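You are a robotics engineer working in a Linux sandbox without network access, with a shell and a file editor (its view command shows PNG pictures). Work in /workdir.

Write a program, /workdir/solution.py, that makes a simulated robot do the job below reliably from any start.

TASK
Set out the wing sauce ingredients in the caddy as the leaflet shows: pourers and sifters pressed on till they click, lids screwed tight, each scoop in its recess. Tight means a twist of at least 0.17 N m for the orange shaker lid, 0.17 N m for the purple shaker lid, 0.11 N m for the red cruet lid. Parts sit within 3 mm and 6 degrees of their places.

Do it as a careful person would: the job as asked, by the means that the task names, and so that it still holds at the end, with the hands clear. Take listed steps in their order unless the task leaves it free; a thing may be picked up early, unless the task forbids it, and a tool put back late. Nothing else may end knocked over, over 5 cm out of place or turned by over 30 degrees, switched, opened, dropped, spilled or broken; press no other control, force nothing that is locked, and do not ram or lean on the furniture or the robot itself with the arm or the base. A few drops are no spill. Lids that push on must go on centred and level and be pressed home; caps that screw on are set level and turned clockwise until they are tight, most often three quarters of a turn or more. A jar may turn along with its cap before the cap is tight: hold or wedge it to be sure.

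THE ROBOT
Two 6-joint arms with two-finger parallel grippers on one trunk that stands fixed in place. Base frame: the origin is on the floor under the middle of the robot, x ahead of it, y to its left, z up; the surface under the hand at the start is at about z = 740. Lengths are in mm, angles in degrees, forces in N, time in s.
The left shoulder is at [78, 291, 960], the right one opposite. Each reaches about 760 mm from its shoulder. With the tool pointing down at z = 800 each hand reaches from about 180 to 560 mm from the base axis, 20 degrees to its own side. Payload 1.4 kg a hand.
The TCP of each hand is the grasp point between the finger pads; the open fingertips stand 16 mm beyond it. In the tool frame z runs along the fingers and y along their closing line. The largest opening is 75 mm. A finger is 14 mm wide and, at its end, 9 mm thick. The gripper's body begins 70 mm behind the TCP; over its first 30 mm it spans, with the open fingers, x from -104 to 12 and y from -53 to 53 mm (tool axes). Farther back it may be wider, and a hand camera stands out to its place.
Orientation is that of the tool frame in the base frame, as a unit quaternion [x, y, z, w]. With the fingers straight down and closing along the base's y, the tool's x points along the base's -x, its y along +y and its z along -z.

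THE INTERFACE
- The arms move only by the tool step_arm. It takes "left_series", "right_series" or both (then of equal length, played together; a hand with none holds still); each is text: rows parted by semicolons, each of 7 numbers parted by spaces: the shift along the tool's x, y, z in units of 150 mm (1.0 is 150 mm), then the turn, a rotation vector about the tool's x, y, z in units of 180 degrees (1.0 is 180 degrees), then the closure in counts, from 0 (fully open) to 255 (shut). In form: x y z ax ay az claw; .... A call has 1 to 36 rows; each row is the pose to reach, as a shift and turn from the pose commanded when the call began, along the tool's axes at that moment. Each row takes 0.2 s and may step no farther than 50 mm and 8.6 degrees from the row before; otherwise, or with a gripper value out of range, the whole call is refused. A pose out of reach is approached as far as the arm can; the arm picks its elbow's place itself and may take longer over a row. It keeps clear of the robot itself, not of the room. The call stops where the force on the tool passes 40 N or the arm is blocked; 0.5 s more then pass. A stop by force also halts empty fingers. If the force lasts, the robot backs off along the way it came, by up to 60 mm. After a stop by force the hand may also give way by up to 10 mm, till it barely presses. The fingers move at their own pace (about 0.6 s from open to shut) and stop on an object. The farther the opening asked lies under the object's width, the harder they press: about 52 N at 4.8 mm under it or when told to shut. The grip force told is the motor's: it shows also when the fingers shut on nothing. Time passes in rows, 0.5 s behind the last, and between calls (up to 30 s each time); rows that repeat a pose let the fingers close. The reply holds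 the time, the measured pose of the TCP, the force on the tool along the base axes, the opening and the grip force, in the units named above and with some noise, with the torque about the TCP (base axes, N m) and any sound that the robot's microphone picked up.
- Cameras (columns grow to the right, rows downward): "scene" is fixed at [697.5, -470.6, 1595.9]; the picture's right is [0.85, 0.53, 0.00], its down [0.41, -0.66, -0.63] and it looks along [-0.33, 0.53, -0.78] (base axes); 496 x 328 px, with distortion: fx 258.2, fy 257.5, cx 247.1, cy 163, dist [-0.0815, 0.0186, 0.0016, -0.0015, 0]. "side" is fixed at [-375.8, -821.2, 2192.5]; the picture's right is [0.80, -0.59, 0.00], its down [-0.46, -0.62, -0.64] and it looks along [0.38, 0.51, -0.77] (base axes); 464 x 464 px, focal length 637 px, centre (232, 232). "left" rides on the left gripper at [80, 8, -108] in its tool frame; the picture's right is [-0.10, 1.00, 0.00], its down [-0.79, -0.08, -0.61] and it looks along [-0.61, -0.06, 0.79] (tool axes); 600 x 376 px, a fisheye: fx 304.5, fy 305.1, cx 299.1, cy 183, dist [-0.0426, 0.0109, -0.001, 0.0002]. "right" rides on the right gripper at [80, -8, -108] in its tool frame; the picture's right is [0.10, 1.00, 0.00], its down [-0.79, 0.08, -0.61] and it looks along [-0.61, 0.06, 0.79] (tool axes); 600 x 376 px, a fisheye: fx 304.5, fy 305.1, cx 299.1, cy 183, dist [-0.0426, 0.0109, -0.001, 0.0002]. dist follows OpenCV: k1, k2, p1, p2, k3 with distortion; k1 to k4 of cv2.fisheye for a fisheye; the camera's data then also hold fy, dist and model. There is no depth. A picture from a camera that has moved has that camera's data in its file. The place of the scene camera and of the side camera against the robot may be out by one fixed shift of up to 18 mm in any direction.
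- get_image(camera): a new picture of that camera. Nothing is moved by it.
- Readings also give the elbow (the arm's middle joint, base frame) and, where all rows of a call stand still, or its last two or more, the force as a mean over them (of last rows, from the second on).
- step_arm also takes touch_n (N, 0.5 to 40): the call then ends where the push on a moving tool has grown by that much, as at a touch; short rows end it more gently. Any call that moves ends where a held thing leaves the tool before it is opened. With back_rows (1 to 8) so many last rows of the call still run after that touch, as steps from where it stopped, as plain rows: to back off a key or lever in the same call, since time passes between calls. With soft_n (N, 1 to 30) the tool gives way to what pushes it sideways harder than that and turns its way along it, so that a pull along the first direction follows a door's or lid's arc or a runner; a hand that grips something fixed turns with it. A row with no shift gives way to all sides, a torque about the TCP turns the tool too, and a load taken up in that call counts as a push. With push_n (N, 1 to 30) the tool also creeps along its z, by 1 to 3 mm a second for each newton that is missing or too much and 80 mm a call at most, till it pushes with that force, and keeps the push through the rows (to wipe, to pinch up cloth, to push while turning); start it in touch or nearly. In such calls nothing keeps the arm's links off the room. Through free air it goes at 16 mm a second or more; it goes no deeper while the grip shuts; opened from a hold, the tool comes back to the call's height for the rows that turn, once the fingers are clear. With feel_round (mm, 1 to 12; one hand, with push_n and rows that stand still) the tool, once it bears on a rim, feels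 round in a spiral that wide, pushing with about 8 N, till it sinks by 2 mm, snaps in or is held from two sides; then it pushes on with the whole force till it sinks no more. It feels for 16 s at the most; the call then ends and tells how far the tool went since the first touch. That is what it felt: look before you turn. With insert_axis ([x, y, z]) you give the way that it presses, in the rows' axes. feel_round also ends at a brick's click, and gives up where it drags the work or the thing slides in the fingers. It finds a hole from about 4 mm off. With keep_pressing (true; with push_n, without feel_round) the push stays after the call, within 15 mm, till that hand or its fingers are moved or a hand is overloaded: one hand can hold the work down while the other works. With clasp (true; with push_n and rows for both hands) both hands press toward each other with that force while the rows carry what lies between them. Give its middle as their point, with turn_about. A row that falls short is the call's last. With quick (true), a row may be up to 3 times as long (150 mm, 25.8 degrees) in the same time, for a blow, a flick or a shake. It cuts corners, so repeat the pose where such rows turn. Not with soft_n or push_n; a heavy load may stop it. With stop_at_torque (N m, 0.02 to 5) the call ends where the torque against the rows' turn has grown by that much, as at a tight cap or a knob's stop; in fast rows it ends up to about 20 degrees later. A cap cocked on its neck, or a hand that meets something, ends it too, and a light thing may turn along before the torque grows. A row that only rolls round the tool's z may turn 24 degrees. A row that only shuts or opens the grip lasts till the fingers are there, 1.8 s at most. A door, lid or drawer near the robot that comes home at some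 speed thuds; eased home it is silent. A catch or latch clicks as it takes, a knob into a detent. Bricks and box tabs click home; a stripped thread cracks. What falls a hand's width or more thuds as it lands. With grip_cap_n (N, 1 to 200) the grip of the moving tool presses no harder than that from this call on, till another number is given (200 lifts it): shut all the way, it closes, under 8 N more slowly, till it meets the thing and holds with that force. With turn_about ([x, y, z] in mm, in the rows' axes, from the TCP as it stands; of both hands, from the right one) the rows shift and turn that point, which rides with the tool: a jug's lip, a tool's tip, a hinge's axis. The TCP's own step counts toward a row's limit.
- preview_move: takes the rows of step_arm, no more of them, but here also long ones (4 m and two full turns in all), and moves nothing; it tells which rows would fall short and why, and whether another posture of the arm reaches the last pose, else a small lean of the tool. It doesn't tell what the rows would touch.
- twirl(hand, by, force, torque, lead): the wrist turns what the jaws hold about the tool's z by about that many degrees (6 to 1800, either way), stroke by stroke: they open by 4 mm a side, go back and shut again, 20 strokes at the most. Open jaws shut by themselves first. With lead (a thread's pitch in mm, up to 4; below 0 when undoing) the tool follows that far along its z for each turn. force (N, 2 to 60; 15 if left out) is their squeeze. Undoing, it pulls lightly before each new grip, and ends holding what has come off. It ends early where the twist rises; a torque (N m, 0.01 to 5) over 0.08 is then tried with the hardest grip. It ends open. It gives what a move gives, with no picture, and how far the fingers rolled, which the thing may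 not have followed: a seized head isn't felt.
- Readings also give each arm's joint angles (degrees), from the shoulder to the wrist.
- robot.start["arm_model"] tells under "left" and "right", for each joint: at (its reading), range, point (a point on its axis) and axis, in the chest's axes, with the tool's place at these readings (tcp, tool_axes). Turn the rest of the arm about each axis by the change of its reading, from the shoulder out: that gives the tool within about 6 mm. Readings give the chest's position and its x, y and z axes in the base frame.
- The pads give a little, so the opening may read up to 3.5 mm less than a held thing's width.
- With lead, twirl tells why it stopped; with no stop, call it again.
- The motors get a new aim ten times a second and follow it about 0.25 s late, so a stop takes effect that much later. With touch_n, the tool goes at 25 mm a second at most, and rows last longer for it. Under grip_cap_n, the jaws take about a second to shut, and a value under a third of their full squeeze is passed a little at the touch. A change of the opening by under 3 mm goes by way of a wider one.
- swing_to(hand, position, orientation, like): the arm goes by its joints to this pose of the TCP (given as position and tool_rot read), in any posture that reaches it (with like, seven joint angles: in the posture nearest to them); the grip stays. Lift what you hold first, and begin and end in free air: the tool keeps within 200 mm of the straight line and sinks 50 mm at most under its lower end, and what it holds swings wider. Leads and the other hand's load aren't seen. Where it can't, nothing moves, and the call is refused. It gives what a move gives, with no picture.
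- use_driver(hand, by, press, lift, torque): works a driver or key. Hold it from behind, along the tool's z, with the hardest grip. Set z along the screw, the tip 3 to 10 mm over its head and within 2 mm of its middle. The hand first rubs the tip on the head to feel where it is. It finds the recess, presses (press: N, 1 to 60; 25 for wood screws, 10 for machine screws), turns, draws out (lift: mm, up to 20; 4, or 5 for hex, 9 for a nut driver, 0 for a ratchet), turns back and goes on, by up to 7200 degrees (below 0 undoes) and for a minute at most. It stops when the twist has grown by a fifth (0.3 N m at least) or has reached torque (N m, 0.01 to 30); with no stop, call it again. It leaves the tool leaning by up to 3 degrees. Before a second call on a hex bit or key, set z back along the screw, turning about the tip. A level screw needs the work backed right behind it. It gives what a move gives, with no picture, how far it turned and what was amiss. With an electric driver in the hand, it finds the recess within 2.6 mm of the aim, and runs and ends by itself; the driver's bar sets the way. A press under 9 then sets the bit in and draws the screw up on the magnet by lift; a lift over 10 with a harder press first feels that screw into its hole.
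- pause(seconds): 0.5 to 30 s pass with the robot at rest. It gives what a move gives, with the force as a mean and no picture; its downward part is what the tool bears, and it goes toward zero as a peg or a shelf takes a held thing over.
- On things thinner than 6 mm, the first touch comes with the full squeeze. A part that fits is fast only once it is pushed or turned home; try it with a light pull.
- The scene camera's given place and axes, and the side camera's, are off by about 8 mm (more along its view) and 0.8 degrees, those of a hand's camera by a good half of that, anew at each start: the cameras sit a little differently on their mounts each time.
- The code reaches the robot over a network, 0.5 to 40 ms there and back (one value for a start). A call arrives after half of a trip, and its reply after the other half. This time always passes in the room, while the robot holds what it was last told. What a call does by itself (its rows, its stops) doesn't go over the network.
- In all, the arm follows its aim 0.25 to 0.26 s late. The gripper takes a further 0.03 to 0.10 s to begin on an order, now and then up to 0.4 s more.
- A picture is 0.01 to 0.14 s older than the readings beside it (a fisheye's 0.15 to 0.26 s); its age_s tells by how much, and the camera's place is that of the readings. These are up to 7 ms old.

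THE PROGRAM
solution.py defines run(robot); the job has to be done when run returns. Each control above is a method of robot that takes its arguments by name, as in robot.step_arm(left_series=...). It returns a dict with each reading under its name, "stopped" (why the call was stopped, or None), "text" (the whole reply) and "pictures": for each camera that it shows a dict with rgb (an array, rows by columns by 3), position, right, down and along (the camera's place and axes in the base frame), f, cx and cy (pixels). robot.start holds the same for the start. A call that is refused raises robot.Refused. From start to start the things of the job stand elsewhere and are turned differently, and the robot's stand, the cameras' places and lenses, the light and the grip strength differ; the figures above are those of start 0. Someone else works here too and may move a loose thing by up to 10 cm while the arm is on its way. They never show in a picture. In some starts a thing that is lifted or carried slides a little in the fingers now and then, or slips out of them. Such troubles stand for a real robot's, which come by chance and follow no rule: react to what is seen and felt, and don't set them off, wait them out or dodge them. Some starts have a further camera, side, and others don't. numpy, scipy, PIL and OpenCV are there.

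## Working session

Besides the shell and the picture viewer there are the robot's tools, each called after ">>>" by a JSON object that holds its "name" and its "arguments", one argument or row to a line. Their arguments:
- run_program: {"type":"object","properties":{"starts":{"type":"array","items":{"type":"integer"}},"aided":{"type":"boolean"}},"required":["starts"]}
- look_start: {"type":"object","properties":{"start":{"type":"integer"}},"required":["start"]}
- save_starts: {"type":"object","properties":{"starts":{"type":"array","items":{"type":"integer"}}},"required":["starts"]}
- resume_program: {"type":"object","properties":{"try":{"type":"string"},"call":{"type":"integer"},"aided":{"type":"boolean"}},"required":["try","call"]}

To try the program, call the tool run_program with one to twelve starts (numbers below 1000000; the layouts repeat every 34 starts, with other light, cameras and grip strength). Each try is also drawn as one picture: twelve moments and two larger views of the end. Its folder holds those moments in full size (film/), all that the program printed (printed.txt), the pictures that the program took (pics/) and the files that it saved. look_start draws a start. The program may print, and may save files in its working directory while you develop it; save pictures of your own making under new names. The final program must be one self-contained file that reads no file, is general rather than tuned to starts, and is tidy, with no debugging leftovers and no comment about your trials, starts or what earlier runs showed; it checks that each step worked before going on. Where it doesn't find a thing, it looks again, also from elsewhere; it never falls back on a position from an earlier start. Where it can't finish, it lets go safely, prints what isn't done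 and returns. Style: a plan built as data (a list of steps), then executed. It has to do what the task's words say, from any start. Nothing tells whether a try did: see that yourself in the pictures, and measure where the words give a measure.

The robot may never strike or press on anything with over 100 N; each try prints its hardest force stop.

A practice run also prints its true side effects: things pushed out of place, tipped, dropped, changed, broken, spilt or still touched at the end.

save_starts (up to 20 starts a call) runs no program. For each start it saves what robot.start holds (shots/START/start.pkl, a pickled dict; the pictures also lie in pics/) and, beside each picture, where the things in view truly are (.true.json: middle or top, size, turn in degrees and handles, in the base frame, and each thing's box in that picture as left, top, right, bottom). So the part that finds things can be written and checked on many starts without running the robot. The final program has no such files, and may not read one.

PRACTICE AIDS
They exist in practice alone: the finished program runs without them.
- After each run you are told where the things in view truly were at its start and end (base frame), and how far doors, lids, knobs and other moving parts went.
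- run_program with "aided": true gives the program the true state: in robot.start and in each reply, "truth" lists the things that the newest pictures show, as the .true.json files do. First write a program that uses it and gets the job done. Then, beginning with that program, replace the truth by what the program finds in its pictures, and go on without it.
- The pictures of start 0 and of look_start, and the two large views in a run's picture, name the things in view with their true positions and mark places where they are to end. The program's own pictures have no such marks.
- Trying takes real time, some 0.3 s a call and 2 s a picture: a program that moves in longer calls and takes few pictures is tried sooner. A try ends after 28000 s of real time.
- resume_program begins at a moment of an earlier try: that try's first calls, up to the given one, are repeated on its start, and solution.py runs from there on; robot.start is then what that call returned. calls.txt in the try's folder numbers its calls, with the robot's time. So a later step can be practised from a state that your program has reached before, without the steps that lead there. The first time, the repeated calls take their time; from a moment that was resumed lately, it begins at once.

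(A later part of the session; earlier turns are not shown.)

>>> {"name": "run_program", "arguments": {
  "starts": [200,201,204,205,206,207,211,214,208,216,1009,1002],
  "aided": true
}}

```text
start 200: the program ran to its end; ended at 1641 s after 641 calls; force stops 0; side effects: none; picture: runs/040_start200/film.png
truly, at the start (base frame, mm): bamboo caddy middle [350.0, 110.0, 757.0], turned -90.0 degrees; soy cruet middle [310.0, 427.0, 805.0], turned 2.0 degrees; vinegar cruet middle [448.0, 448.0, 807.0], turned -27.0 degrees; ginger shaker middle [197.0, 116.0, 784.0], turned -164.0 degrees; garlic shaker middle [431.0, 583.0, 787.0], turned -32.0 degrees; maple cruet middle [510.0, 145.0, 804.0], turned -91.0 degrees; half tablespoon scoop middle [287.0, -123.0, 752.0], turned -90.0 degrees; half teaspoon scoop middle [299.0, -343.0, 751.0], turned 155.0 degrees; teaspoon scoop middle [286.0, -177.0, 752.0], turned -90.0 degrees; tablespoon scoop middle [311.0, -243.0, 754.0], turned 79.0 degrees; blue pourer middle [546.0, -132.0, 754.0], turned 128.0 degrees; beige pourer middle [373.0, -353.0, 754.0], turned -128.0 degrees; yellow sifter middle [512.0, -6.0, 745.0], turned 175.0 degrees; orange shaker lid middle [470.0, -217.0, 754.0], turned -90.0 degrees; white sifter middle [449.0, -355.0, 745.0], turned 56.0 degrees; purple shaker lid middle [553.0, -244.0, 750.0], turned -145.0 degrees
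truly, at the end (base frame, mm): bamboo caddy middle [350.0, 110.0, 757.0], turned -90.0 degrees; soy cruet middle [423.0, 235.0, 811.0], turned -24.0 degrees; vinegar cruet middle [423.0, 174.0, 813.0], turned -99.0 degrees; ginger shaker middle [423.0, 113.0, 794.0], turned -180.0 degrees; garlic shaker middle [361.0, 183.0, 791.0], turned -153.0 degrees; maple cruet middle [424.0, -18.0, 814.0], turned -90.0 degrees; half tablespoon scoop middle [287.0, -123.0, 752.0], turned -90.0 degrees; half teaspoon scoop middle [299.0, -343.0, 751.0], turned 155.0 degrees; teaspoon scoop middle [286.0, -177.0, 752.0], turned -90.0 degrees; tablespoon scoop middle [311.0, -243.0, 754.0], turned 79.0 degrees; blue pourer middle [546.0, -132.0, 754.0], turned 128.0 degrees; beige pourer middle [373.0, -353.0, 754.0], turned -128.0 degrees; yellow sifter middle [512.0, -6.0, 745.0], turned 175.0 degrees; orange shaker lid middle [470.0, -217.0, 754.0], turned -90.0 degrees; white sifter middle [449.0, -355.0, 745.0], turned 56.0 degrees; purple shaker lid middle [553.0, -244.0, 750.0], turned -145.0 degrees
layout 30 soy 1 -1 0 y0 t0|vinegar 0 -1 0 y0 t0|ginger 0 -1 0 y0 t0|maple -1 0 0 y0 t0|
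ginger shaker: dropped
soy cruet: dropped
garlic shaker: dropped
garlic shaker: the grip missed
garlic shaker: it is not where it was
garlic shaker: it is not where it was
garlic shaker: it is nowhere in sight
vinegar cruet: dropped
maple cruet: dropped
maple cruet: it is not where it was
LEFT ['garlic', 'blue', 'beige', 'yellow', 'white', 'red', 'purple', 'orange', 'hTB', 'hts', 'ts', 'TB'] calls 641 cpu 1292

start 201: the program ran to its end; ended at 964 s after 413 calls; force stops 0; side effects: none; picture: runs/040_start201/film.png
truly, at the start (base frame, mm): bamboo caddy middle [400.0, 160.0, 757.0], turned -90.0 degrees; soy cruet middle [220.0, 340.0, 801.0], turned -176.0 degrees; vinegar cruet middle [590.0, 439.0, 803.0], turned -112.0 degrees; ginger shaker middle [390.0, 505.0, 788.0], turned -138.0 degrees; garlic shaker middle [382.0, 394.0, 791.0], turned -153.0 degrees; maple cruet middle [489.0, 526.0, 808.0], turned -111.0 degrees; half tablespoon scoop middle [337.0, -73.0, 752.0], turned -90.0 degrees; half teaspoon scoop middle [414.0, -310.0, 748.0], turned -115.0 degrees; teaspoon scoop middle [336.0, -127.0, 752.0], turned -90.0 degrees; tablespoon scoop middle [339.0, -183.0, 754.0], turned -90.0 degrees; blue pourer middle [298.0, -232.0, 758.0], turned -163.0 degrees; beige pourer middle [241.0, 11.0, 754.0], turned 78.0 degrees; yellow sifter middle [615.0, -95.0, 745.0], turned -117.0 degrees; orange shaker lid middle [611.0, -263.0, 750.0], turned -62.0 degrees; white sifter middle [565.0, 28.0, 745.0], turned -39.0 degrees; purple shaker lid middle [487.0, -119.0, 754.0], turned -29.0 degrees
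truly, at the end (base frame, mm): bamboo caddy middle [400.0, 160.0, 757.0], turned -90.0 degrees; soy cruet middle [474.0, 286.0, 811.0], turned -179.0 degrees; vinegar cruet middle [474.0, 224.0, 813.0], turned -121.0 degrees; ginger shaker middle [492.0, 434.0, 769.0], turned 152.0 degrees; garlic shaker middle [474.0, 97.0, 797.0], turned 180.0 degrees; maple cruet middle [614.0, 367.0, 762.0], turned -50.0 degrees; half tablespoon scoop middle [337.0, -73.0, 752.0], turned -90.0 degrees; half teaspoon scoop middle [414.0, -310.0, 748.0], turned -115.0 degrees; teaspoon scoop middle [336.0, -127.0, 752.0], turned -90.0 degrees; tablespoon scoop middle [339.0, -183.0, 754.0], turned -90.0 degrees; blue pourer middle [298.0, -232.0, 758.0], turned -163.0 degrees; beige pourer middle [241.0, 11.0, 754.0], turned 78.0 degrees; yellow sifter middle [615.0, -95.0, 745.0], turned -117.0 degrees; orange shaker lid middle [611.0, -263.0, 750.0], turned -62.0 degrees; white sifter middle [565.0, 28.0, 745.0], turned -39.0 degrees; purple shaker lid middle [487.0, -119.0, 754.0], turned -29.0 degrees
layout 31 soy 0 0 0 y-0 t0|vinegar 0 0 0 y-0 t0|garlic 0 0 0 y-0 t0|
ginger shaker: dropped
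ginger shaker: no hand can bring it there
garlic shaker: dropped
soy cruet: dropped
vinegar cruet: dropped
maple cruet: dropped
maple cruet: no hand can bring it there
LEFT ['ginger', 'maple', 'blue', 'beige', 'yellow', 'white', 'red', 'purple', 'orange', 'hTB', 'hts', 'ts', 'TB'] calls 413 cpu 528

start 204: the program ran to its end; ended at 1529 s after 579 calls; force stops 0; side effects: none; picture: runs/040_start204/film.png
truly, at the start (base frame, mm): bamboo caddy middle [380.0, 159.0, 757.0], turned -91.0 degrees; soy cruet middle [434.0, 489.0, 805.0], turned -63.0 degrees; vinegar cruet middle [303.0, 439.0, 807.0], turned 92.0 degrees; ginger shaker middle [295.0, 616.0, 784.0], turned 0.0 degrees; garlic shaker middle [615.0, 501.0, 787.0], turned -62.0 degrees; maple cruet middle [528.0, 499.0, 808.0], turned 59.0 degrees; half tablespoon scoop middle [345.0, -57.0, 752.0], turned -99.0 degrees; half teaspoon scoop middle [402.0, -312.0, 748.0], turned -61.0 degrees; teaspoon scoop middle [264.0, -183.0, 752.0], turned -73.0 degrees; tablespoon scoop middle [220.0, -35.0, 750.0], turned -180.0 degrees; blue pourer middle [277.0, -313.0, 754.0], turned 118.0 degrees; beige pourer middle [528.0, -92.0, 758.0], turned 131.0 degrees; yellow sifter middle [528.0, -316.0, 745.0], turned -118.0 degrees; orange shaker lid middle [540.0, 106.0, 750.0], turned 82.0 degrees; white sifter middle [455.0, -72.0, 749.0], turned -90.0 degrees; purple shaker lid middle [620.0, -170.0, 750.0], turned -39.0 degrees
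truly, at the end (base frame, mm): bamboo caddy middle [380.0, 159.0, 757.0], turned -91.0 degrees; soy cruet middle [456.0, 284.0, 811.0], turned -93.0 degrees; vinegar cruet middle [456.0, 222.0, 813.0], turned 20.0 degrees; ginger shaker middle [454.0, 160.0, 794.0], turned -91.0 degrees; garlic shaker middle [589.0, 189.0, 765.0], turned -14.0 degrees; maple cruet middle [538.0, 242.0, 762.0], turned -19.0 degrees; half tablespoon scoop middle [345.0, -57.0, 752.0], turned -99.0 degrees; half teaspoon scoop middle [402.0, -312.0, 748.0], turned -61.0 degrees; teaspoon scoop middle [264.0, -183.0, 752.0], turned -73.0 degrees; tablespoon scoop middle [220.0, -35.0, 750.0], turned -180.0 degrees; blue pourer middle [277.0, -313.0, 754.0], turned 118.0 degrees; beige pourer middle [528.0, -92.0, 758.0], turned 131.0 degrees; yellow sifter middle [528.0, -316.0, 745.0], turned -118.0 degrees; orange shaker lid middle [540.0, 106.0, 750.0], turned 82.0 degrees; white sifter middle [455.0, -72.0, 749.0], turned -90.0 degrees; purple shaker lid middle [620.0, -170.0, 750.0], turned -39.0 degrees
layout 0 soy 0 0 0 y-0 t0|vinegar 0 1 0 y0 t0|ginger 1 0 0 y0 t0|
ginger shaker: dropped
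garlic shaker: dropped
garlic shaker: it is not where it was
garlic shaker: it is nowhere in sight
soy cruet: dropped
vinegar cruet: dropped
maple cruet: dropped
maple cruet: it is not where it was
maple cruet: no hand can bring it there
LEFT ['garlic', 'maple', 'blue', 'beige', 'yellow', 'white', 'red', 'purple', 'orange', 'hTB', 'hts', 'ts', 'TB'] calls 579 cpu 1071

start 205: the program ran to its end; ended at 1048 s after 487 calls; force stops 0; side effects: none; picture: runs/040_start205/film.png
truly, at the start (base frame, mm): bamboo caddy middle [500.0, 10.0, 757.0], turned -90.0 degrees; soy cruet middle [735.0, 318.0, 801.0], turned -6.0 degrees; vinegar cruet middle [360.0, 335.0, 807.0], turned 131.0 degrees; ginger shaker middle [425.0, 256.0, 788.0], turned -78.0 degrees; garlic shaker middle [474.0, 486.0, 787.0], turned -159.0 degrees; maple cruet middle [555.0, 268.0, 808.0], turned 77.0 degrees; half tablespoon scoop middle [437.0, -223.0, 752.0], turned -90.0 degrees; half teaspoon scoop middle [406.0, -393.0, 752.0], turned 84.0 degrees; teaspoon scoop middle [436.0, -277.0, 752.0], turned -90.0 degrees; tablespoon scoop middle [569.0, -312.0, 754.0], turned -95.0 degrees; blue pourer middle [403.0, -467.0, 754.0], turned -47.0 degrees; beige pourer middle [644.0, -166.0, 754.0], turned 79.0 degrees; yellow sifter middle [710.0, -413.0, 745.0], turned 82.0 degrees; orange shaker lid middle [580.0, -464.0, 750.0], turned 64.0 degrees; white sifter middle [714.0, -284.0, 745.0], turned 174.0 degrees; purple shaker lid middle [339.0, -37.0, 750.0], turned -124.0 degrees
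truly, at the end (base frame, mm): bamboo caddy middle [500.0, 10.0, 757.0], turned -90.0 degrees; soy cruet middle [575.0, 136.0, 811.0], turned -38.0 degrees; vinegar cruet middle [575.0, 74.0, 813.0], turned 91.0 degrees; ginger shaker middle [574.0, 12.0, 794.0], turned -90.0 degrees; garlic shaker middle [479.0, 274.0, 769.0], turned -158.0 degrees; maple cruet middle [575.0, -119.0, 814.0], turned -1.0 degrees; half tablespoon scoop middle [437.0, -223.0, 752.0], turned -90.0 degrees; half teaspoon scoop middle [406.0, -393.0, 752.0], turned 84.0 degrees; teaspoon scoop middle [436.0, -277.0, 752.0], turned -90.0 degrees; tablespoon scoop middle [569.0, -312.0, 754.0], turned -95.0 degrees; blue pourer middle [403.0, -467.0, 754.0], turned -47.0 degrees; beige pourer middle [644.0, -166.0, 754.0], turned 79.0 degrees; yellow sifter middle [710.0, -413.0, 745.0], turned 82.0 degrees; orange shaker lid middle [580.0, -464.0, 750.0], turned 64.0 degrees; white sifter middle [714.0, -284.0, 745.0], turned 174.0 degrees; purple shaker lid middle [339.0, -37.0, 750.0], turned -124.0 degrees
layout 1 soy 0 1 0 y0 t0|vinegar 0 1 0 y0 t0|ginger 1 0 0 y0 t0|maple 0 1 0 y-1 t0|
ginger shaker: dropped
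garlic shaker: dropped
garlic shaker: no hand can bring it there
vinegar cruet: there is no free way
vinegar cruet: dropped
maple cruet: dropped
soy cruet: dropped
LEFT ['garlic', 'blue', 'beige', 'yellow', 'white', 'red', 'purple', 'orange', 'hTB', 'hts', 'ts', 'TB'] calls 487 cpu 478

start 206: the program ran to its end; ended at 978 s after 450 calls; force stops 0; side effects: none; picture: runs/040_start206/film.png
truly, at the start (base frame, mm): bamboo caddy middle [375.0, 22.0, 757.0], turned -89.0 degrees; soy cruet middle [444.0, 421.0, 805.0], turned -91.0 degrees; vinegar cruet middle [431.0, 494.0, 803.0], turned -82.0 degrees; ginger shaker middle [303.0, 298.0, 788.0], turned 83.0 degrees; garlic shaker middle [391.0, 320.0, 791.0], turned -146.0 degrees; maple cruet middle [482.0, 233.0, 808.0], turned 87.0 degrees; half tablespoon scoop middle [337.0, -223.0, 752.0], turned -90.0 degrees; half teaspoon scoop middle [306.0, -354.0, 752.0], turned 130.0 degrees; teaspoon scoop middle [336.0, -277.0, 752.0], turned -90.0 degrees; tablespoon scoop middle [293.0, -450.0, 750.0], turned 92.0 degrees; blue pourer middle [591.0, -457.0, 754.0], turned 59.0 degrees; beige pourer middle [516.0, -209.0, 758.0], turned -165.0 degrees; yellow sifter middle [590.0, -328.0, 745.0], turned -45.0 degrees; orange shaker lid middle [413.0, -369.0, 754.0], turned 59.0 degrees; white sifter middle [489.0, -345.0, 749.0], turned 86.0 degrees; purple shaker lid middle [540.0, -20.0, 750.0], turned -86.0 degrees
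truly, at the end (base frame, mm): bamboo caddy middle [375.0, 22.0, 757.0], turned -89.0 degrees; soy cruet middle [448.0, 149.0, 811.0], turned -132.0 degrees; vinegar cruet middle [449.0, 86.0, 813.0], turned -152.0 degrees; ginger shaker middle [450.0, 25.0, 794.0], turned 90.0 degrees; garlic shaker middle [450.0, -39.0, 797.0], turned -180.0 degrees; maple cruet middle [451.0, -105.0, 814.0], turned 0.0 degrees; half tablespoon scoop middle [337.0, -223.0, 752.0], turned -90.0 degrees; half teaspoon scoop middle [306.0, -354.0, 752.0], turned 130.0 degrees; teaspoon scoop middle [336.0, -277.0, 752.0], turned -90.0 degrees; tablespoon scoop middle [293.0, -450.0, 750.0], turned 92.0 degrees; blue pourer middle [591.0, -457.0, 754.0], turned 59.0 degrees; beige pourer middle [516.0, -209.0, 758.0], turned -165.0 degrees; yellow sifter middle [590.0, -328.0, 745.0], turned -45.0 degrees; orange shaker lid middle [413.0, -369.0, 754.0], turned 59.0 degrees; white sifter middle [489.0, -345.0, 749.0], turned 86.0 degrees; purple shaker lid middle [540.0, -20.0, 750.0], turned -86.0 degrees
layout 2 soy 0 1 0 y0 t0|vinegar 1 1 0 y-0 t0|ginger 1 1 0 y-1 t0|garlic -1 0 0 y-1 t0|maple -1 0 0 y-1 t0|
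ginger shaker: dropped
soy cruet: dropped
garlic shaker: dropped
vinegar cruet: dropped
maple cruet: dropped
LEFT ['blue', 'beige', 'yellow', 'white', 'red', 'purple', 'orange', 'hTB', 'hts', 'ts', 'TB'] calls 450 cpu 454

start 207: the program ran to its end; ended at 931 s after 430 calls; force stops 0; side effects: none; picture: runs/040_start207/film.png
truly, at the start (base frame, mm): bamboo caddy middle [526.0, 48.0, 757.0], turned 86.0 degrees; soy cruet middle [671.0, 568.0, 801.0], turned 19.0 degrees; vinegar cruet middle [604.0, 406.0, 807.0], turned -65.0 degrees; ginger shaker middle [461.0, 306.0, 788.0], turned 150.0 degrees; garlic shaker middle [535.0, 538.0, 787.0], turned 178.0 degrees; maple cruet middle [543.0, 290.0, 808.0], turned -67.0 degrees; half tablespoon scoop middle [437.0, -173.0, 752.0], turned -90.0 degrees; half teaspoon scoop middle [547.0, -422.0, 748.0], turned -92.0 degrees; teaspoon scoop middle [605.0, -251.0, 752.0], turned 83.0 degrees; tablespoon scoop middle [439.0, -283.0, 754.0], turned -90.0 degrees; blue pourer middle [378.0, -433.0, 754.0], turned -59.0 degrees; beige pourer middle [366.0, -23.0, 754.0], turned 125.0 degrees; yellow sifter middle [315.0, -216.0, 745.0], turned -103.0 degrees; orange shaker lid middle [639.0, -174.0, 754.0], turned -17.0 degrees; white sifter middle [566.0, -330.0, 749.0], turned 179.0 degrees; purple shaker lid middle [720.0, -246.0, 750.0], turned 75.0 degrees
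truly, at the end (base frame, mm): bamboo caddy middle [526.0, 48.0, 757.0], turned 86.0 degrees; soy cruet middle [442.0, -72.0, 811.0], turned -48.0 degrees; vinegar cruet middle [448.0, -12.0, 813.0], turned -101.0 degrees; ginger shaker middle [451.0, 50.0, 794.0], turned -4.0 degrees; garlic shaker middle [456.0, 115.0, 797.0], turned 86.0 degrees; maple cruet middle [616.0, 320.0, 766.0], turned -67.0 degrees; half tablespoon scoop middle [437.0, -173.0, 752.0], turned -90.0 degrees; half teaspoon scoop middle [547.0, -422.0, 748.0], turned -92.0 degrees; teaspoon scoop middle [605.0, -251.0, 752.0], turned 84.0 degrees; tablespoon scoop middle [439.0, -283.0, 754.0], turned -90.0 degrees; blue pourer middle [378.0, -433.0, 754.0], turned -59.0 degrees; beige pourer middle [366.0, -23.0, 754.0], turned 125.0 degrees; yellow sifter middle [315.0, -216.0, 745.0], turned -103.0 degrees; orange shaker lid middle [639.0, -174.0, 754.0], turned -17.0 degrees; white sifter middle [566.0, -330.0, 749.0], turned 179.0 degrees; purple shaker lid middle [720.0, -246.0, 750.0], turned 75.0 degrees
layout 3 soy 0 1 0 y0 t0|vinegar -1 -1 0 y0 t0|ginger 0 1 0 y-0 t0|garlic -1 0 0 y0 t0|
ginger shaker: dropped
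soy cruet: dropped
vinegar cruet: dropped
garlic shaker: dropped
maple cruet: dropped
maple cruet: no hand can bring it there
LEFT ['hTB', 'hts', 'ts', 'TB', 'maple', 'blue', 'beige', 'yellow', 'white', 'red', 'purple', 'orange'] calls 430 cpu 477

start 211: the program ran to its end; ended at 1599 s after 605 calls; force stops 0; side effects: none; picture: runs/040_start211/film.png
truly, at the start (base frame, mm): bamboo caddy middle [400.0, 110.0, 757.0], turned -90.0 degrees; soy cruet middle [430.0, 568.0, 801.0], turned -74.0 degrees; vinegar cruet middle [535.0, 459.0, 807.0], turned 106.0 degrees; ginger shaker middle [525.0, 362.0, 788.0], turned -77.0 degrees; garlic shaker middle [427.0, 342.0, 791.0], turned 20.0 degrees; maple cruet middle [458.0, 427.0, 808.0], turned 167.0 degrees; half tablespoon scoop middle [337.0, -123.0, 752.0], turned -90.0 degrees; half teaspoon scoop middle [499.0, -321.0, 752.0], turned -56.0 degrees; teaspoon scoop middle [601.0, -161.0, 748.0], turned -171.0 degrees; tablespoon scoop middle [339.0, -233.0, 754.0], turned -90.0 degrees; blue pourer middle [278.0, -349.0, 754.0], turned -160.0 degrees; beige pourer middle [618.0, -259.0, 754.0], turned -171.0 degrees; yellow sifter middle [352.0, -347.0, 745.0], turned 166.0 degrees; orange shaker lid middle [460.0, -121.0, 754.0], turned -35.0 degrees; white sifter middle [575.0, 240.0, 745.0], turned 130.0 degrees; purple shaker lid middle [214.0, 91.0, 750.0], turned -55.0 degrees
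truly, at the end (base frame, mm): bamboo caddy middle [400.0, 110.0, 757.0], turned -90.0 degrees; soy cruet middle [474.0, 236.0, 811.0], turned -107.0 degrees; vinegar cruet middle [392.0, 205.0, 786.0], turned 89.0 degrees; ginger shaker middle [567.0, 139.0, 761.0], turned -96.0 degrees; garlic shaker middle [475.0, 46.0, 797.0], turned 0.0 degrees; maple cruet middle [473.0, -18.0, 814.0], turned 90.0 degrees; half tablespoon scoop middle [337.0, -123.0, 752.0], turned -90.0 degrees; half teaspoon scoop middle [499.0, -321.0, 752.0], turned -56.0 degrees; teaspoon scoop middle [601.0, -161.0, 748.0], turned -171.0 degrees; tablespoon scoop middle [339.0, -233.0, 754.0], turned -90.0 degrees; blue pourer middle [278.0, -349.0, 754.0], turned -160.0 degrees; beige pourer middle [618.0, -259.0, 754.0], turned -171.0 degrees; yellow sifter middle [352.0, -347.0, 745.0], turned 166.0 degrees; orange shaker lid middle [460.0, -121.0, 754.0], turned -35.0 degrees; white sifter middle [575.0, 240.0, 745.0], turned 130.0 degrees; purple shaker lid middle [214.0, 91.0, 750.0], turned -55.0 degrees
layout 7 soy 0 0 0 y0 t0|garlic 1 1 0 y0 t0|maple -1 -1 0 y0 t0|
ginger shaker: dropped
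ginger shaker: it is not where it was
ginger shaker: no hand can bring it there
garlic shaker: dropped
garlic shaker: it is not where it was
soy cruet: dropped
vinegar cruet: dropped
vinegar cruet: no hand can bring it there
maple cruet: dropped
LEFT ['vinegar', 'ginger', 'blue', 'beige', 'yellow', 'white', 'red', 'purple', 'orange', 'hTB', 'hts', 'ts', 'TB'] calls 605 cpu 966

start 214: the program ran to its end; ended at 1302 s after 509 calls; force stops 0; side effects: none; picture: runs/040_start214/film.png
truly, at the start (base frame, mm): bamboo caddy middle [350.0, 210.0, 757.0], turned -90.0 degrees; soy cruet middle [200.0, 325.0, 801.0], turned -149.0 degrees; vinegar cruet middle [343.0, 682.0, 803.0], turned -131.0 degrees; ginger shaker middle [190.0, 96.0, 784.0], turned 118.0 degrees; garlic shaker middle [371.0, 440.0, 791.0], turned -60.0 degrees; maple cruet middle [285.0, 589.0, 808.0], turned -31.0 degrees; half tablespoon scoop middle [527.0, 218.0, 748.0], turned -173.0 degrees; half teaspoon scoop middle [269.0, -171.0, 752.0], turned -102.0 degrees; teaspoon scoop middle [293.0, -63.0, 752.0], turned -102.0 degrees; tablespoon scoop middle [284.0, -119.0, 754.0], turned -102.0 degrees; blue pourer middle [270.0, 12.0, 758.0], turned 63.0 degrees; beige pourer middle [528.0, 95.0, 754.0], turned 127.0 degrees; yellow sifter middle [401.0, -98.0, 749.0], turned -179.0 degrees; orange shaker lid middle [264.0, -239.0, 750.0], turned 40.0 degrees; white sifter middle [573.0, -59.0, 745.0], turned 41.0 degrees; purple shaker lid middle [575.0, -215.0, 750.0], turned 85.0 degrees
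truly, at the end (base frame, mm): bamboo caddy middle [350.0, 210.0, 757.0], turned -90.0 degrees; soy cruet middle [423.0, 336.0, 811.0], turned -112.0 degrees; vinegar cruet middle [424.0, 274.0, 813.0], turned 72.0 degrees; ginger shaker middle [424.0, 213.0, 794.0], turned -180.0 degrees; garlic shaker middle [425.0, 132.0, 797.0], turned -90.0 degrees; maple cruet middle [291.0, 207.0, 780.0], turned -84.0 degrees; half tablespoon scoop middle [527.0, 218.0, 748.0], turned -173.0 degrees; half teaspoon scoop middle [269.0, -171.0, 752.0], turned -102.0 degrees; teaspoon scoop middle [293.0, -63.0, 752.0], turned -102.0 degrees; tablespoon scoop middle [284.0, -119.0, 754.0], turned -102.0 degrees; blue pourer middle [270.0, 12.0, 758.0], turned 63.0 degrees; beige pourer middle [528.0, 95.0, 754.0], turned 127.0 degrees; yellow sifter middle [401.0, -98.0, 749.0], turned -179.0 degrees; orange shaker lid middle [264.0, -239.0, 750.0], turned 40.0 degrees; white sifter middle [573.0, -59.0, 745.0], turned 41.0 degrees; purple shaker lid middle [575.0, -215.0, 750.0], turned 85.0 degrees
layout 10 soy 0 -1 0 y-0 t0|vinegar 0 0 0 y0 t0|ginger 0 0 0 y0 t0|
ginger shaker: dropped
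garlic shaker: dropped
garlic shaker: it is not where it was
garlic shaker: it is not where it was
garlic shaker: it is nowhere in sight
soy cruet: dropped
vinegar cruet: dropped
maple cruet: dropped
maple cruet: no hand can bring it there
LEFT ['garlic', 'maple', 'blue', 'beige', 'yellow', 'white', 'red', 'purple', 'orange', 'hTB', 'hts', 'ts', 'TB'] calls 509 cpu 700

start 208: the program ran to its end; ended at 3020 s after 1302 calls; force stops 0; side effects: none; picture: runs/040_start208/film.png
truly, at the start (base frame, mm): bamboo caddy middle [450.0, 210.0, 757.0], turned -90.0 degrees; soy cruet middle [319.0, 480.0, 805.0], turned -110.0 degrees; vinegar cruet middle [423.0, 691.0, 803.0], turned 137.0 degrees; ginger shaker middle [278.0, 324.0, 784.0], turned 115.0 degrees; garlic shaker middle [544.0, 540.0, 791.0], turned 93.0 degrees; maple cruet middle [763.0, 495.0, 804.0], turned -131.0 degrees; half tablespoon scoop middle [511.0, -252.0, 748.0], turned 79.0 degrees; half teaspoon scoop middle [385.0, -187.0, 752.0], turned -90.0 degrees; teaspoon scoop middle [386.0, -77.0, 752.0], turned -90.0 degrees; tablespoon scoop middle [389.0, -133.0, 754.0], turned -90.0 degrees; blue pourer middle [367.0, -262.0, 754.0], turned 59.0 degrees; beige pourer middle [617.0, 144.0, 754.0], turned -158.0 degrees; yellow sifter middle [664.0, -44.0, 745.0], turned 144.0 degrees; orange shaker lid middle [582.0, -165.0, 754.0], turned -109.0 degrees; white sifter middle [271.0, -106.0, 745.0], turned 156.0 degrees; purple shaker lid middle [490.0, -21.0, 754.0], turned -10.0 degrees
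truly, at the end (base frame, mm): bamboo caddy middle [450.0, 210.0, 757.0], turned -90.0 degrees; soy cruet middle [524.0, 337.0, 811.0], turned -145.0 degrees; vinegar cruet middle [524.0, 275.0, 813.0], turned 88.0 degrees; ginger shaker middle [525.0, 214.0, 794.0], turned 90.0 degrees; garlic shaker middle [525.0, 146.0, 797.0], turned 0.0 degrees; maple cruet middle [523.0, 82.0, 814.0], turned -178.0 degrees; half tablespoon scoop middle [406.0, 273.0, 761.0], turned -90.0 degrees; half teaspoon scoop middle [404.0, 213.0, 761.0], turned -90.0 degrees; teaspoon scoop middle [386.0, -77.0, 752.0], turned -91.0 degrees; tablespoon scoop middle [392.0, -42.0, 758.0], turned -109.0 degrees; blue pourer middle [412.0, 239.0, 771.0], turned -91.0 degrees; beige pourer middle [524.0, 275.0, 880.0], turned -54.0 degrees; yellow sifter middle [525.0, 214.0, 836.0], turned 176.0 degrees; orange shaker lid middle [421.0, 133.0, 773.0], turned -61.0 degrees; white sifter middle [397.0, 100.0, 763.0], turned 154.0 degrees; purple shaker lid middle [490.0, -21.0, 754.0], turned -10.0 degrees
layout 4 soy -1 0 0 y-0 t0|vinegar -1 0 0 y0 t0|ginger -1 1 0 y0 t0|garlic 1 1 0 y0 t0|maple -1 -1 0 y2 t0|beige -1 0 0 y0 t0|yellow -1 1 0 y-0 t0|hTB 1 0 0 y0 t0|hts 0 0 0 y0 t0|
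beige pourer: dropped
beige pourer: it is not where it was
blue pourer: dropped
blue pourer: no hand can bring it there
yellow sifter: dropped
white sifter: dropped
white sifter: it does not go in
white sifter: it does not go in
white sifter: it does not go in
white sifter: it does not go in
red cruet lid: dropped
red cruet lid: it is nowhere in sight
orange shaker lid: dropped
orange shaker lid: it is no longer under the hand
orange shaker lid: no hand can bring it there
half tablespoon scoop: dropped
half teaspoon scoop: dropped
tablespoon scoop: dropped
tablespoon scoop: it is not where it was
tablespoon scoop: it is not where it was
tablespoon scoop: it is not where it was
LEFT ['blue', 'white', 'red', 'purple', 'orange', 'ts', 'TB'] calls 1302 cpu 928

start 216: the program ran to its end; ended at 2380 s after 1301 calls; force stops 0; side effects: cd scoop garlic is still touched; picture: runs/040_start216/film.png
truly, at the start (base frame, mm): bamboo caddy middle [413.0, 46.0, 757.0], turned -9.0 degrees; soy cruet middle [446.0, 370.0, 805.0], turned 48.0 degrees; vinegar cruet middle [434.0, 243.0, 807.0], turned 125.0 degrees; ginger shaker middle [368.0, 334.0, 788.0], turned -87.0 degrees; garlic shaker middle [372.0, 482.0, 787.0], turned 150.0 degrees; maple cruet middle [526.0, 244.0, 808.0], turned -88.0 degrees; half tablespoon scoop middle [337.0, -223.0, 752.0], turned -90.0 degrees; half teaspoon scoop middle [361.0, -344.0, 752.0], turned 101.0 degrees; teaspoon scoop middle [259.0, -284.0, 752.0], turned -101.0 degrees; tablespoon scoop middle [433.0, -472.0, 750.0], turned 90.0 degrees; blue pourer middle [261.0, -462.0, 754.0], turned -55.0 degrees; beige pourer middle [547.0, -449.0, 754.0], turned 94.0 degrees; yellow sifter middle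 [445.0, -240.0, 749.0], turned -66.0 degrees; orange shaker lid middle [616.0, -252.0, 750.0], turned -120.0 degrees; white sifter middle [556.0, -146.0, 745.0], turned 5.0 degrees; purple shaker lid middle [611.0, -410.0, 750.0], turned 9.0 degrees
truly, at the end (base frame, mm): bamboo caddy middle [413.0, 46.0, 757.0], turned -9.0 degrees; soy cruet middle [300.0, 138.0, 811.0], turned 4.0 degrees; vinegar cruet middle [361.0, 128.0, 813.0], turned 105.0 degrees; ginger shaker middle [421.0, 119.0, 794.0], turned -101.0 degrees; garlic shaker middle [488.0, 109.0, 797.0], turned 79.0 degrees; maple cruet middle [552.0, 99.0, 814.0], turned -98.0 degrees; half tablespoon scoop middle [343.0, 10.0, 761.0], turned -9.0 degrees; half teaspoon scoop middle [405.0, 0.0, 766.0], turned 171.0 degrees; teaspoon scoop middle [473.0, -5.0, 770.0], turned 170.0 degrees; tablespoon scoop middle [433.0, -472.0, 750.0], turned 90.0 degrees; blue pourer middle [339.0, -223.0, 756.0], turned -172.0 degrees; beige pourer middle [361.0, 128.0, 880.0], turned 155.0 degrees; yellow sifter middle [421.0, 119.0, 836.0], turned 34.0 degrees; orange shaker lid middle [421.0, 119.0, 835.0], turned 117.0 degrees; white sifter middle [488.0, 109.0, 842.0], turned -42.0 degrees; purple shaker lid middle [488.0, 109.0, 841.0], turned -54.0 degrees
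layout 12 soy 0 -1 0 y0 t0|vinegar 0 -1 0 y0 t0|ginger -1 -1 0 y-2 t0|garlic 1 0 0 y-2 t0|maple 0 0 0 y1 t0|beige 0 -1 0 y0 t0|yellow -1 -1 0 y0 t0|white 1 0 0 y-0 t0|purple 1 0 -3 y0 t0|orange -1 -1 -3 y0 t0|hTB 0 -2 0 y0 t0|hts 2 -89 5 y-180 t180|
blue pourer: dropped
blue pourer: no hand can bring it there
beige pourer: dropped
beige pourer: it is not where it was
yellow sifter: dropped
white sifter: dropped
white sifter: it does not click
white sifter: it is no longer under the hand
orange shaker lid: dropped
purple shaker lid: dropped
red cruet lid: dropped
red cruet lid: it is no longer under the hand
red cruet lid: it is not where it was
red cruet lid: it is nowhere in sight
half tablespoon scoop: dropped
half teaspoon scoop: dropped
half teaspoon scoop: it is no longer under the hand
half teaspoon scoop: it does not sit right
teaspoon scoop: dropped
teaspoon scoop: it does not sit right
LEFT ['blue', 'red', 'ts', 'TB'] calls 1301 cpu 553

start 1009: the program ran to its end; ended at 1170 s after 511 calls; force stops 0; side effects: none; picture: runs/040_start1009/film.png
truly, at the start (base frame, mm): bamboo caddy middle [344.0, 29.0, 757.0], turned -91.0 degrees; soy cruet middle [508.0, 165.0, 801.0], turned -109.0 degrees; vinegar cruet middle [387.0, 307.0, 807.0], turned -113.0 degrees; ginger shaker middle [378.0, 442.0, 788.0], turned 126.0 degrees; garlic shaker middle [288.0, 357.0, 791.0], turned 176.0 degrees; maple cruet middle [260.0, 442.0, 808.0], turned 103.0 degrees; half tablespoon scoop middle [570.0, -301.0, 748.0], turned -178.0 degrees; half teaspoon scoop middle [562.0, -443.0, 748.0], turned -58.0 degrees; teaspoon scoop middle [269.0, -282.0, 752.0], turned -91.0 degrees; tablespoon scoop middle [328.0, -340.0, 754.0], turned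 -89.0 degrees; blue pourer middle [518.0, -142.0, 754.0], turned 151.0 degrees; beige pourer middle [183.0, -124.0, 754.0], turned -36.0 degrees; yellow sifter middle [304.0, -217.0, 749.0], turned -121.0 degrees; orange shaker lid middle [453.0, -325.0, 754.0], turned -91.0 degrees; white sifter middle [506.0, 7.0, 745.0], turned 139.0 degrees; purple shaker lid middle [454.0, -237.0, 754.0], turned -91.0 degrees
truly, at the end (base frame, mm): bamboo caddy middle [344.0, 29.0, 757.0], turned -91.0 degrees; soy cruet middle [420.0, 153.0, 811.0], turned 129.0 degrees; vinegar cruet middle [419.0, 92.0, 813.0], turned -150.0 degrees; ginger shaker middle [418.0, 30.0, 794.0], turned -2.0 degrees; garlic shaker middle [417.0, -36.0, 797.0], turned -1.0 degrees; maple cruet middle [416.0, -102.0, 814.0], turned 0.0 degrees; half tablespoon scoop middle [570.0, -301.0, 748.0], turned -178.0 degrees; half teaspoon scoop middle [562.0, -443.0, 748.0], turned -58.0 degrees; teaspoon scoop middle [269.0, -282.0, 752.0], turned -91.0 degrees; tablespoon scoop middle [328.0, -340.0, 754.0], turned -89.0 degrees; blue pourer middle [518.0, -142.0, 754.0], turned 151.0 degrees; beige pourer middle [183.0, -124.0, 754.0], turned -36.0 degrees; yellow sifter middle [304.0, -217.0, 749.0], turned -121.0 degrees; orange shaker lid middle [453.0, -325.0, 754.0], turned -91.0 degrees; white sifter middle [506.0, 7.0, 745.0], turned 139.0 degrees; purple shaker lid middle [454.0, -237.0, 754.0], turned -91.0 degrees
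layout 23 soy 1 0 0 y-0 t0|vinegar 0 0 0 y-0 t0|ginger 1 0 0 y-1 t0|garlic 1 0 0 y0 t0|maple 1 0 0 y1 t0|
ginger shaker: the grip missed
garlic shaker: the grip missed
garlic shaker: the grip missed
soy cruet: the grip missed
beige pourer: a finger stands on something
beige pourer: a finger stands on something
beige pourer: a finger stands on something
beige pourer: a finger stands on something
LEFT ['blue', 'beige', 'yellow', 'white', 'red', 'purple', 'orange', 'hTB', 'hts', 'ts', 'TB'] calls 511 cpu 546

start 1002: the program ran to its end; ended at 681 s after 339 calls; force stops 0; side effects: none; picture: runs/040_start1002/film.png
truly, at the start (base frame, mm): bamboo caddy middle [388.0, 144.0, 757.0], turned -179.0 degrees; soy cruet middle [460.0, 674.0, 801.0], turned -168.0 degrees; vinegar cruet middle [358.0, 620.0, 803.0], turned 142.0 degrees; ginger shaker middle [267.0, 301.0, 784.0], turned 14.0 degrees; garlic shaker middle [475.0, 491.0, 791.0], turned -170.0 degrees; maple cruet middle [376.0, 399.0, 808.0], turned 169.0 degrees; half tablespoon scoop middle [337.0, -73.0, 752.0], turned -90.0 degrees; half teaspoon scoop middle [228.0, -58.0, 748.0], turned 2.0 degrees; teaspoon scoop middle [336.0, -127.0, 752.0], turned -90.0 degrees; tablespoon scoop middle [494.0, -319.0, 750.0], turned 94.0 degrees; blue pourer middle [409.0, -2.0, 754.0], turned 29.0 degrees; beige pourer middle [614.0, -88.0, 754.0], turned 127.0 degrees; yellow sifter middle [352.0, -327.0, 745.0], turned 88.0 degrees; orange shaker lid middle [296.0, -242.0, 754.0], turned 67.0 degrees; white sifter middle [510.0, -211.0, 749.0], turned 105.0 degrees; purple shaker lid middle [502.0, -102.0, 754.0], turned -168.0 degrees
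truly, at the end (base frame, mm): bamboo caddy middle [388.0, 144.0, 757.0], turned -179.0 degrees; soy cruet middle [516.0, 72.0, 811.0], turned 121.0 degrees; vinegar cruet middle [455.0, 72.0, 813.0], turned 66.0 degrees; ginger shaker middle [392.0, 70.0, 794.0], turned 1.0 degrees; garlic shaker middle [327.0, 68.0, 797.0], turned -178.0 degrees; maple cruet middle [261.0, 68.0, 814.0], turned 91.0 degrees; half tablespoon scoop middle [337.0, -73.0, 752.0], turned -90.0 degrees; half teaspoon scoop middle [390.0, 193.0, 761.0], turned -178.0 degrees; teaspoon scoop middle [336.0, -127.0, 752.0], turned -90.0 degrees; tablespoon scoop middle [494.0, -319.0, 750.0], turned 94.0 degrees; blue pourer middle [409.0, -2.0, 754.0], turned 29.0 degrees; beige pourer middle [614.0, -88.0, 754.0], turned 127.0 degrees; yellow sifter middle [352.0, -327.0, 745.0], turned 88.0 degrees; orange shaker lid middle [296.0, -242.0, 754.0], turned 67.0 degrees; white sifter middle [510.0, -211.0, 749.0], turned 105.0 degrees; purple shaker lid middle [502.0, -102.0, 754.0], turned -168.0 degrees
layout 16 soy -1 0 0 y0 t0|vinegar -2 -1 0 y0 t0|ginger 0 0 0 y0 t0|garlic -1 1 0 y1 t0|maple -1 0 0 y0 t0|hts -1 -3 0 y1 t0|
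LEFT ['blue', 'beige', 'yellow', 'white', 'red', 'purple', 'orange', 'hTB', 'ts', 'TB'] calls 339 cpu 341
```

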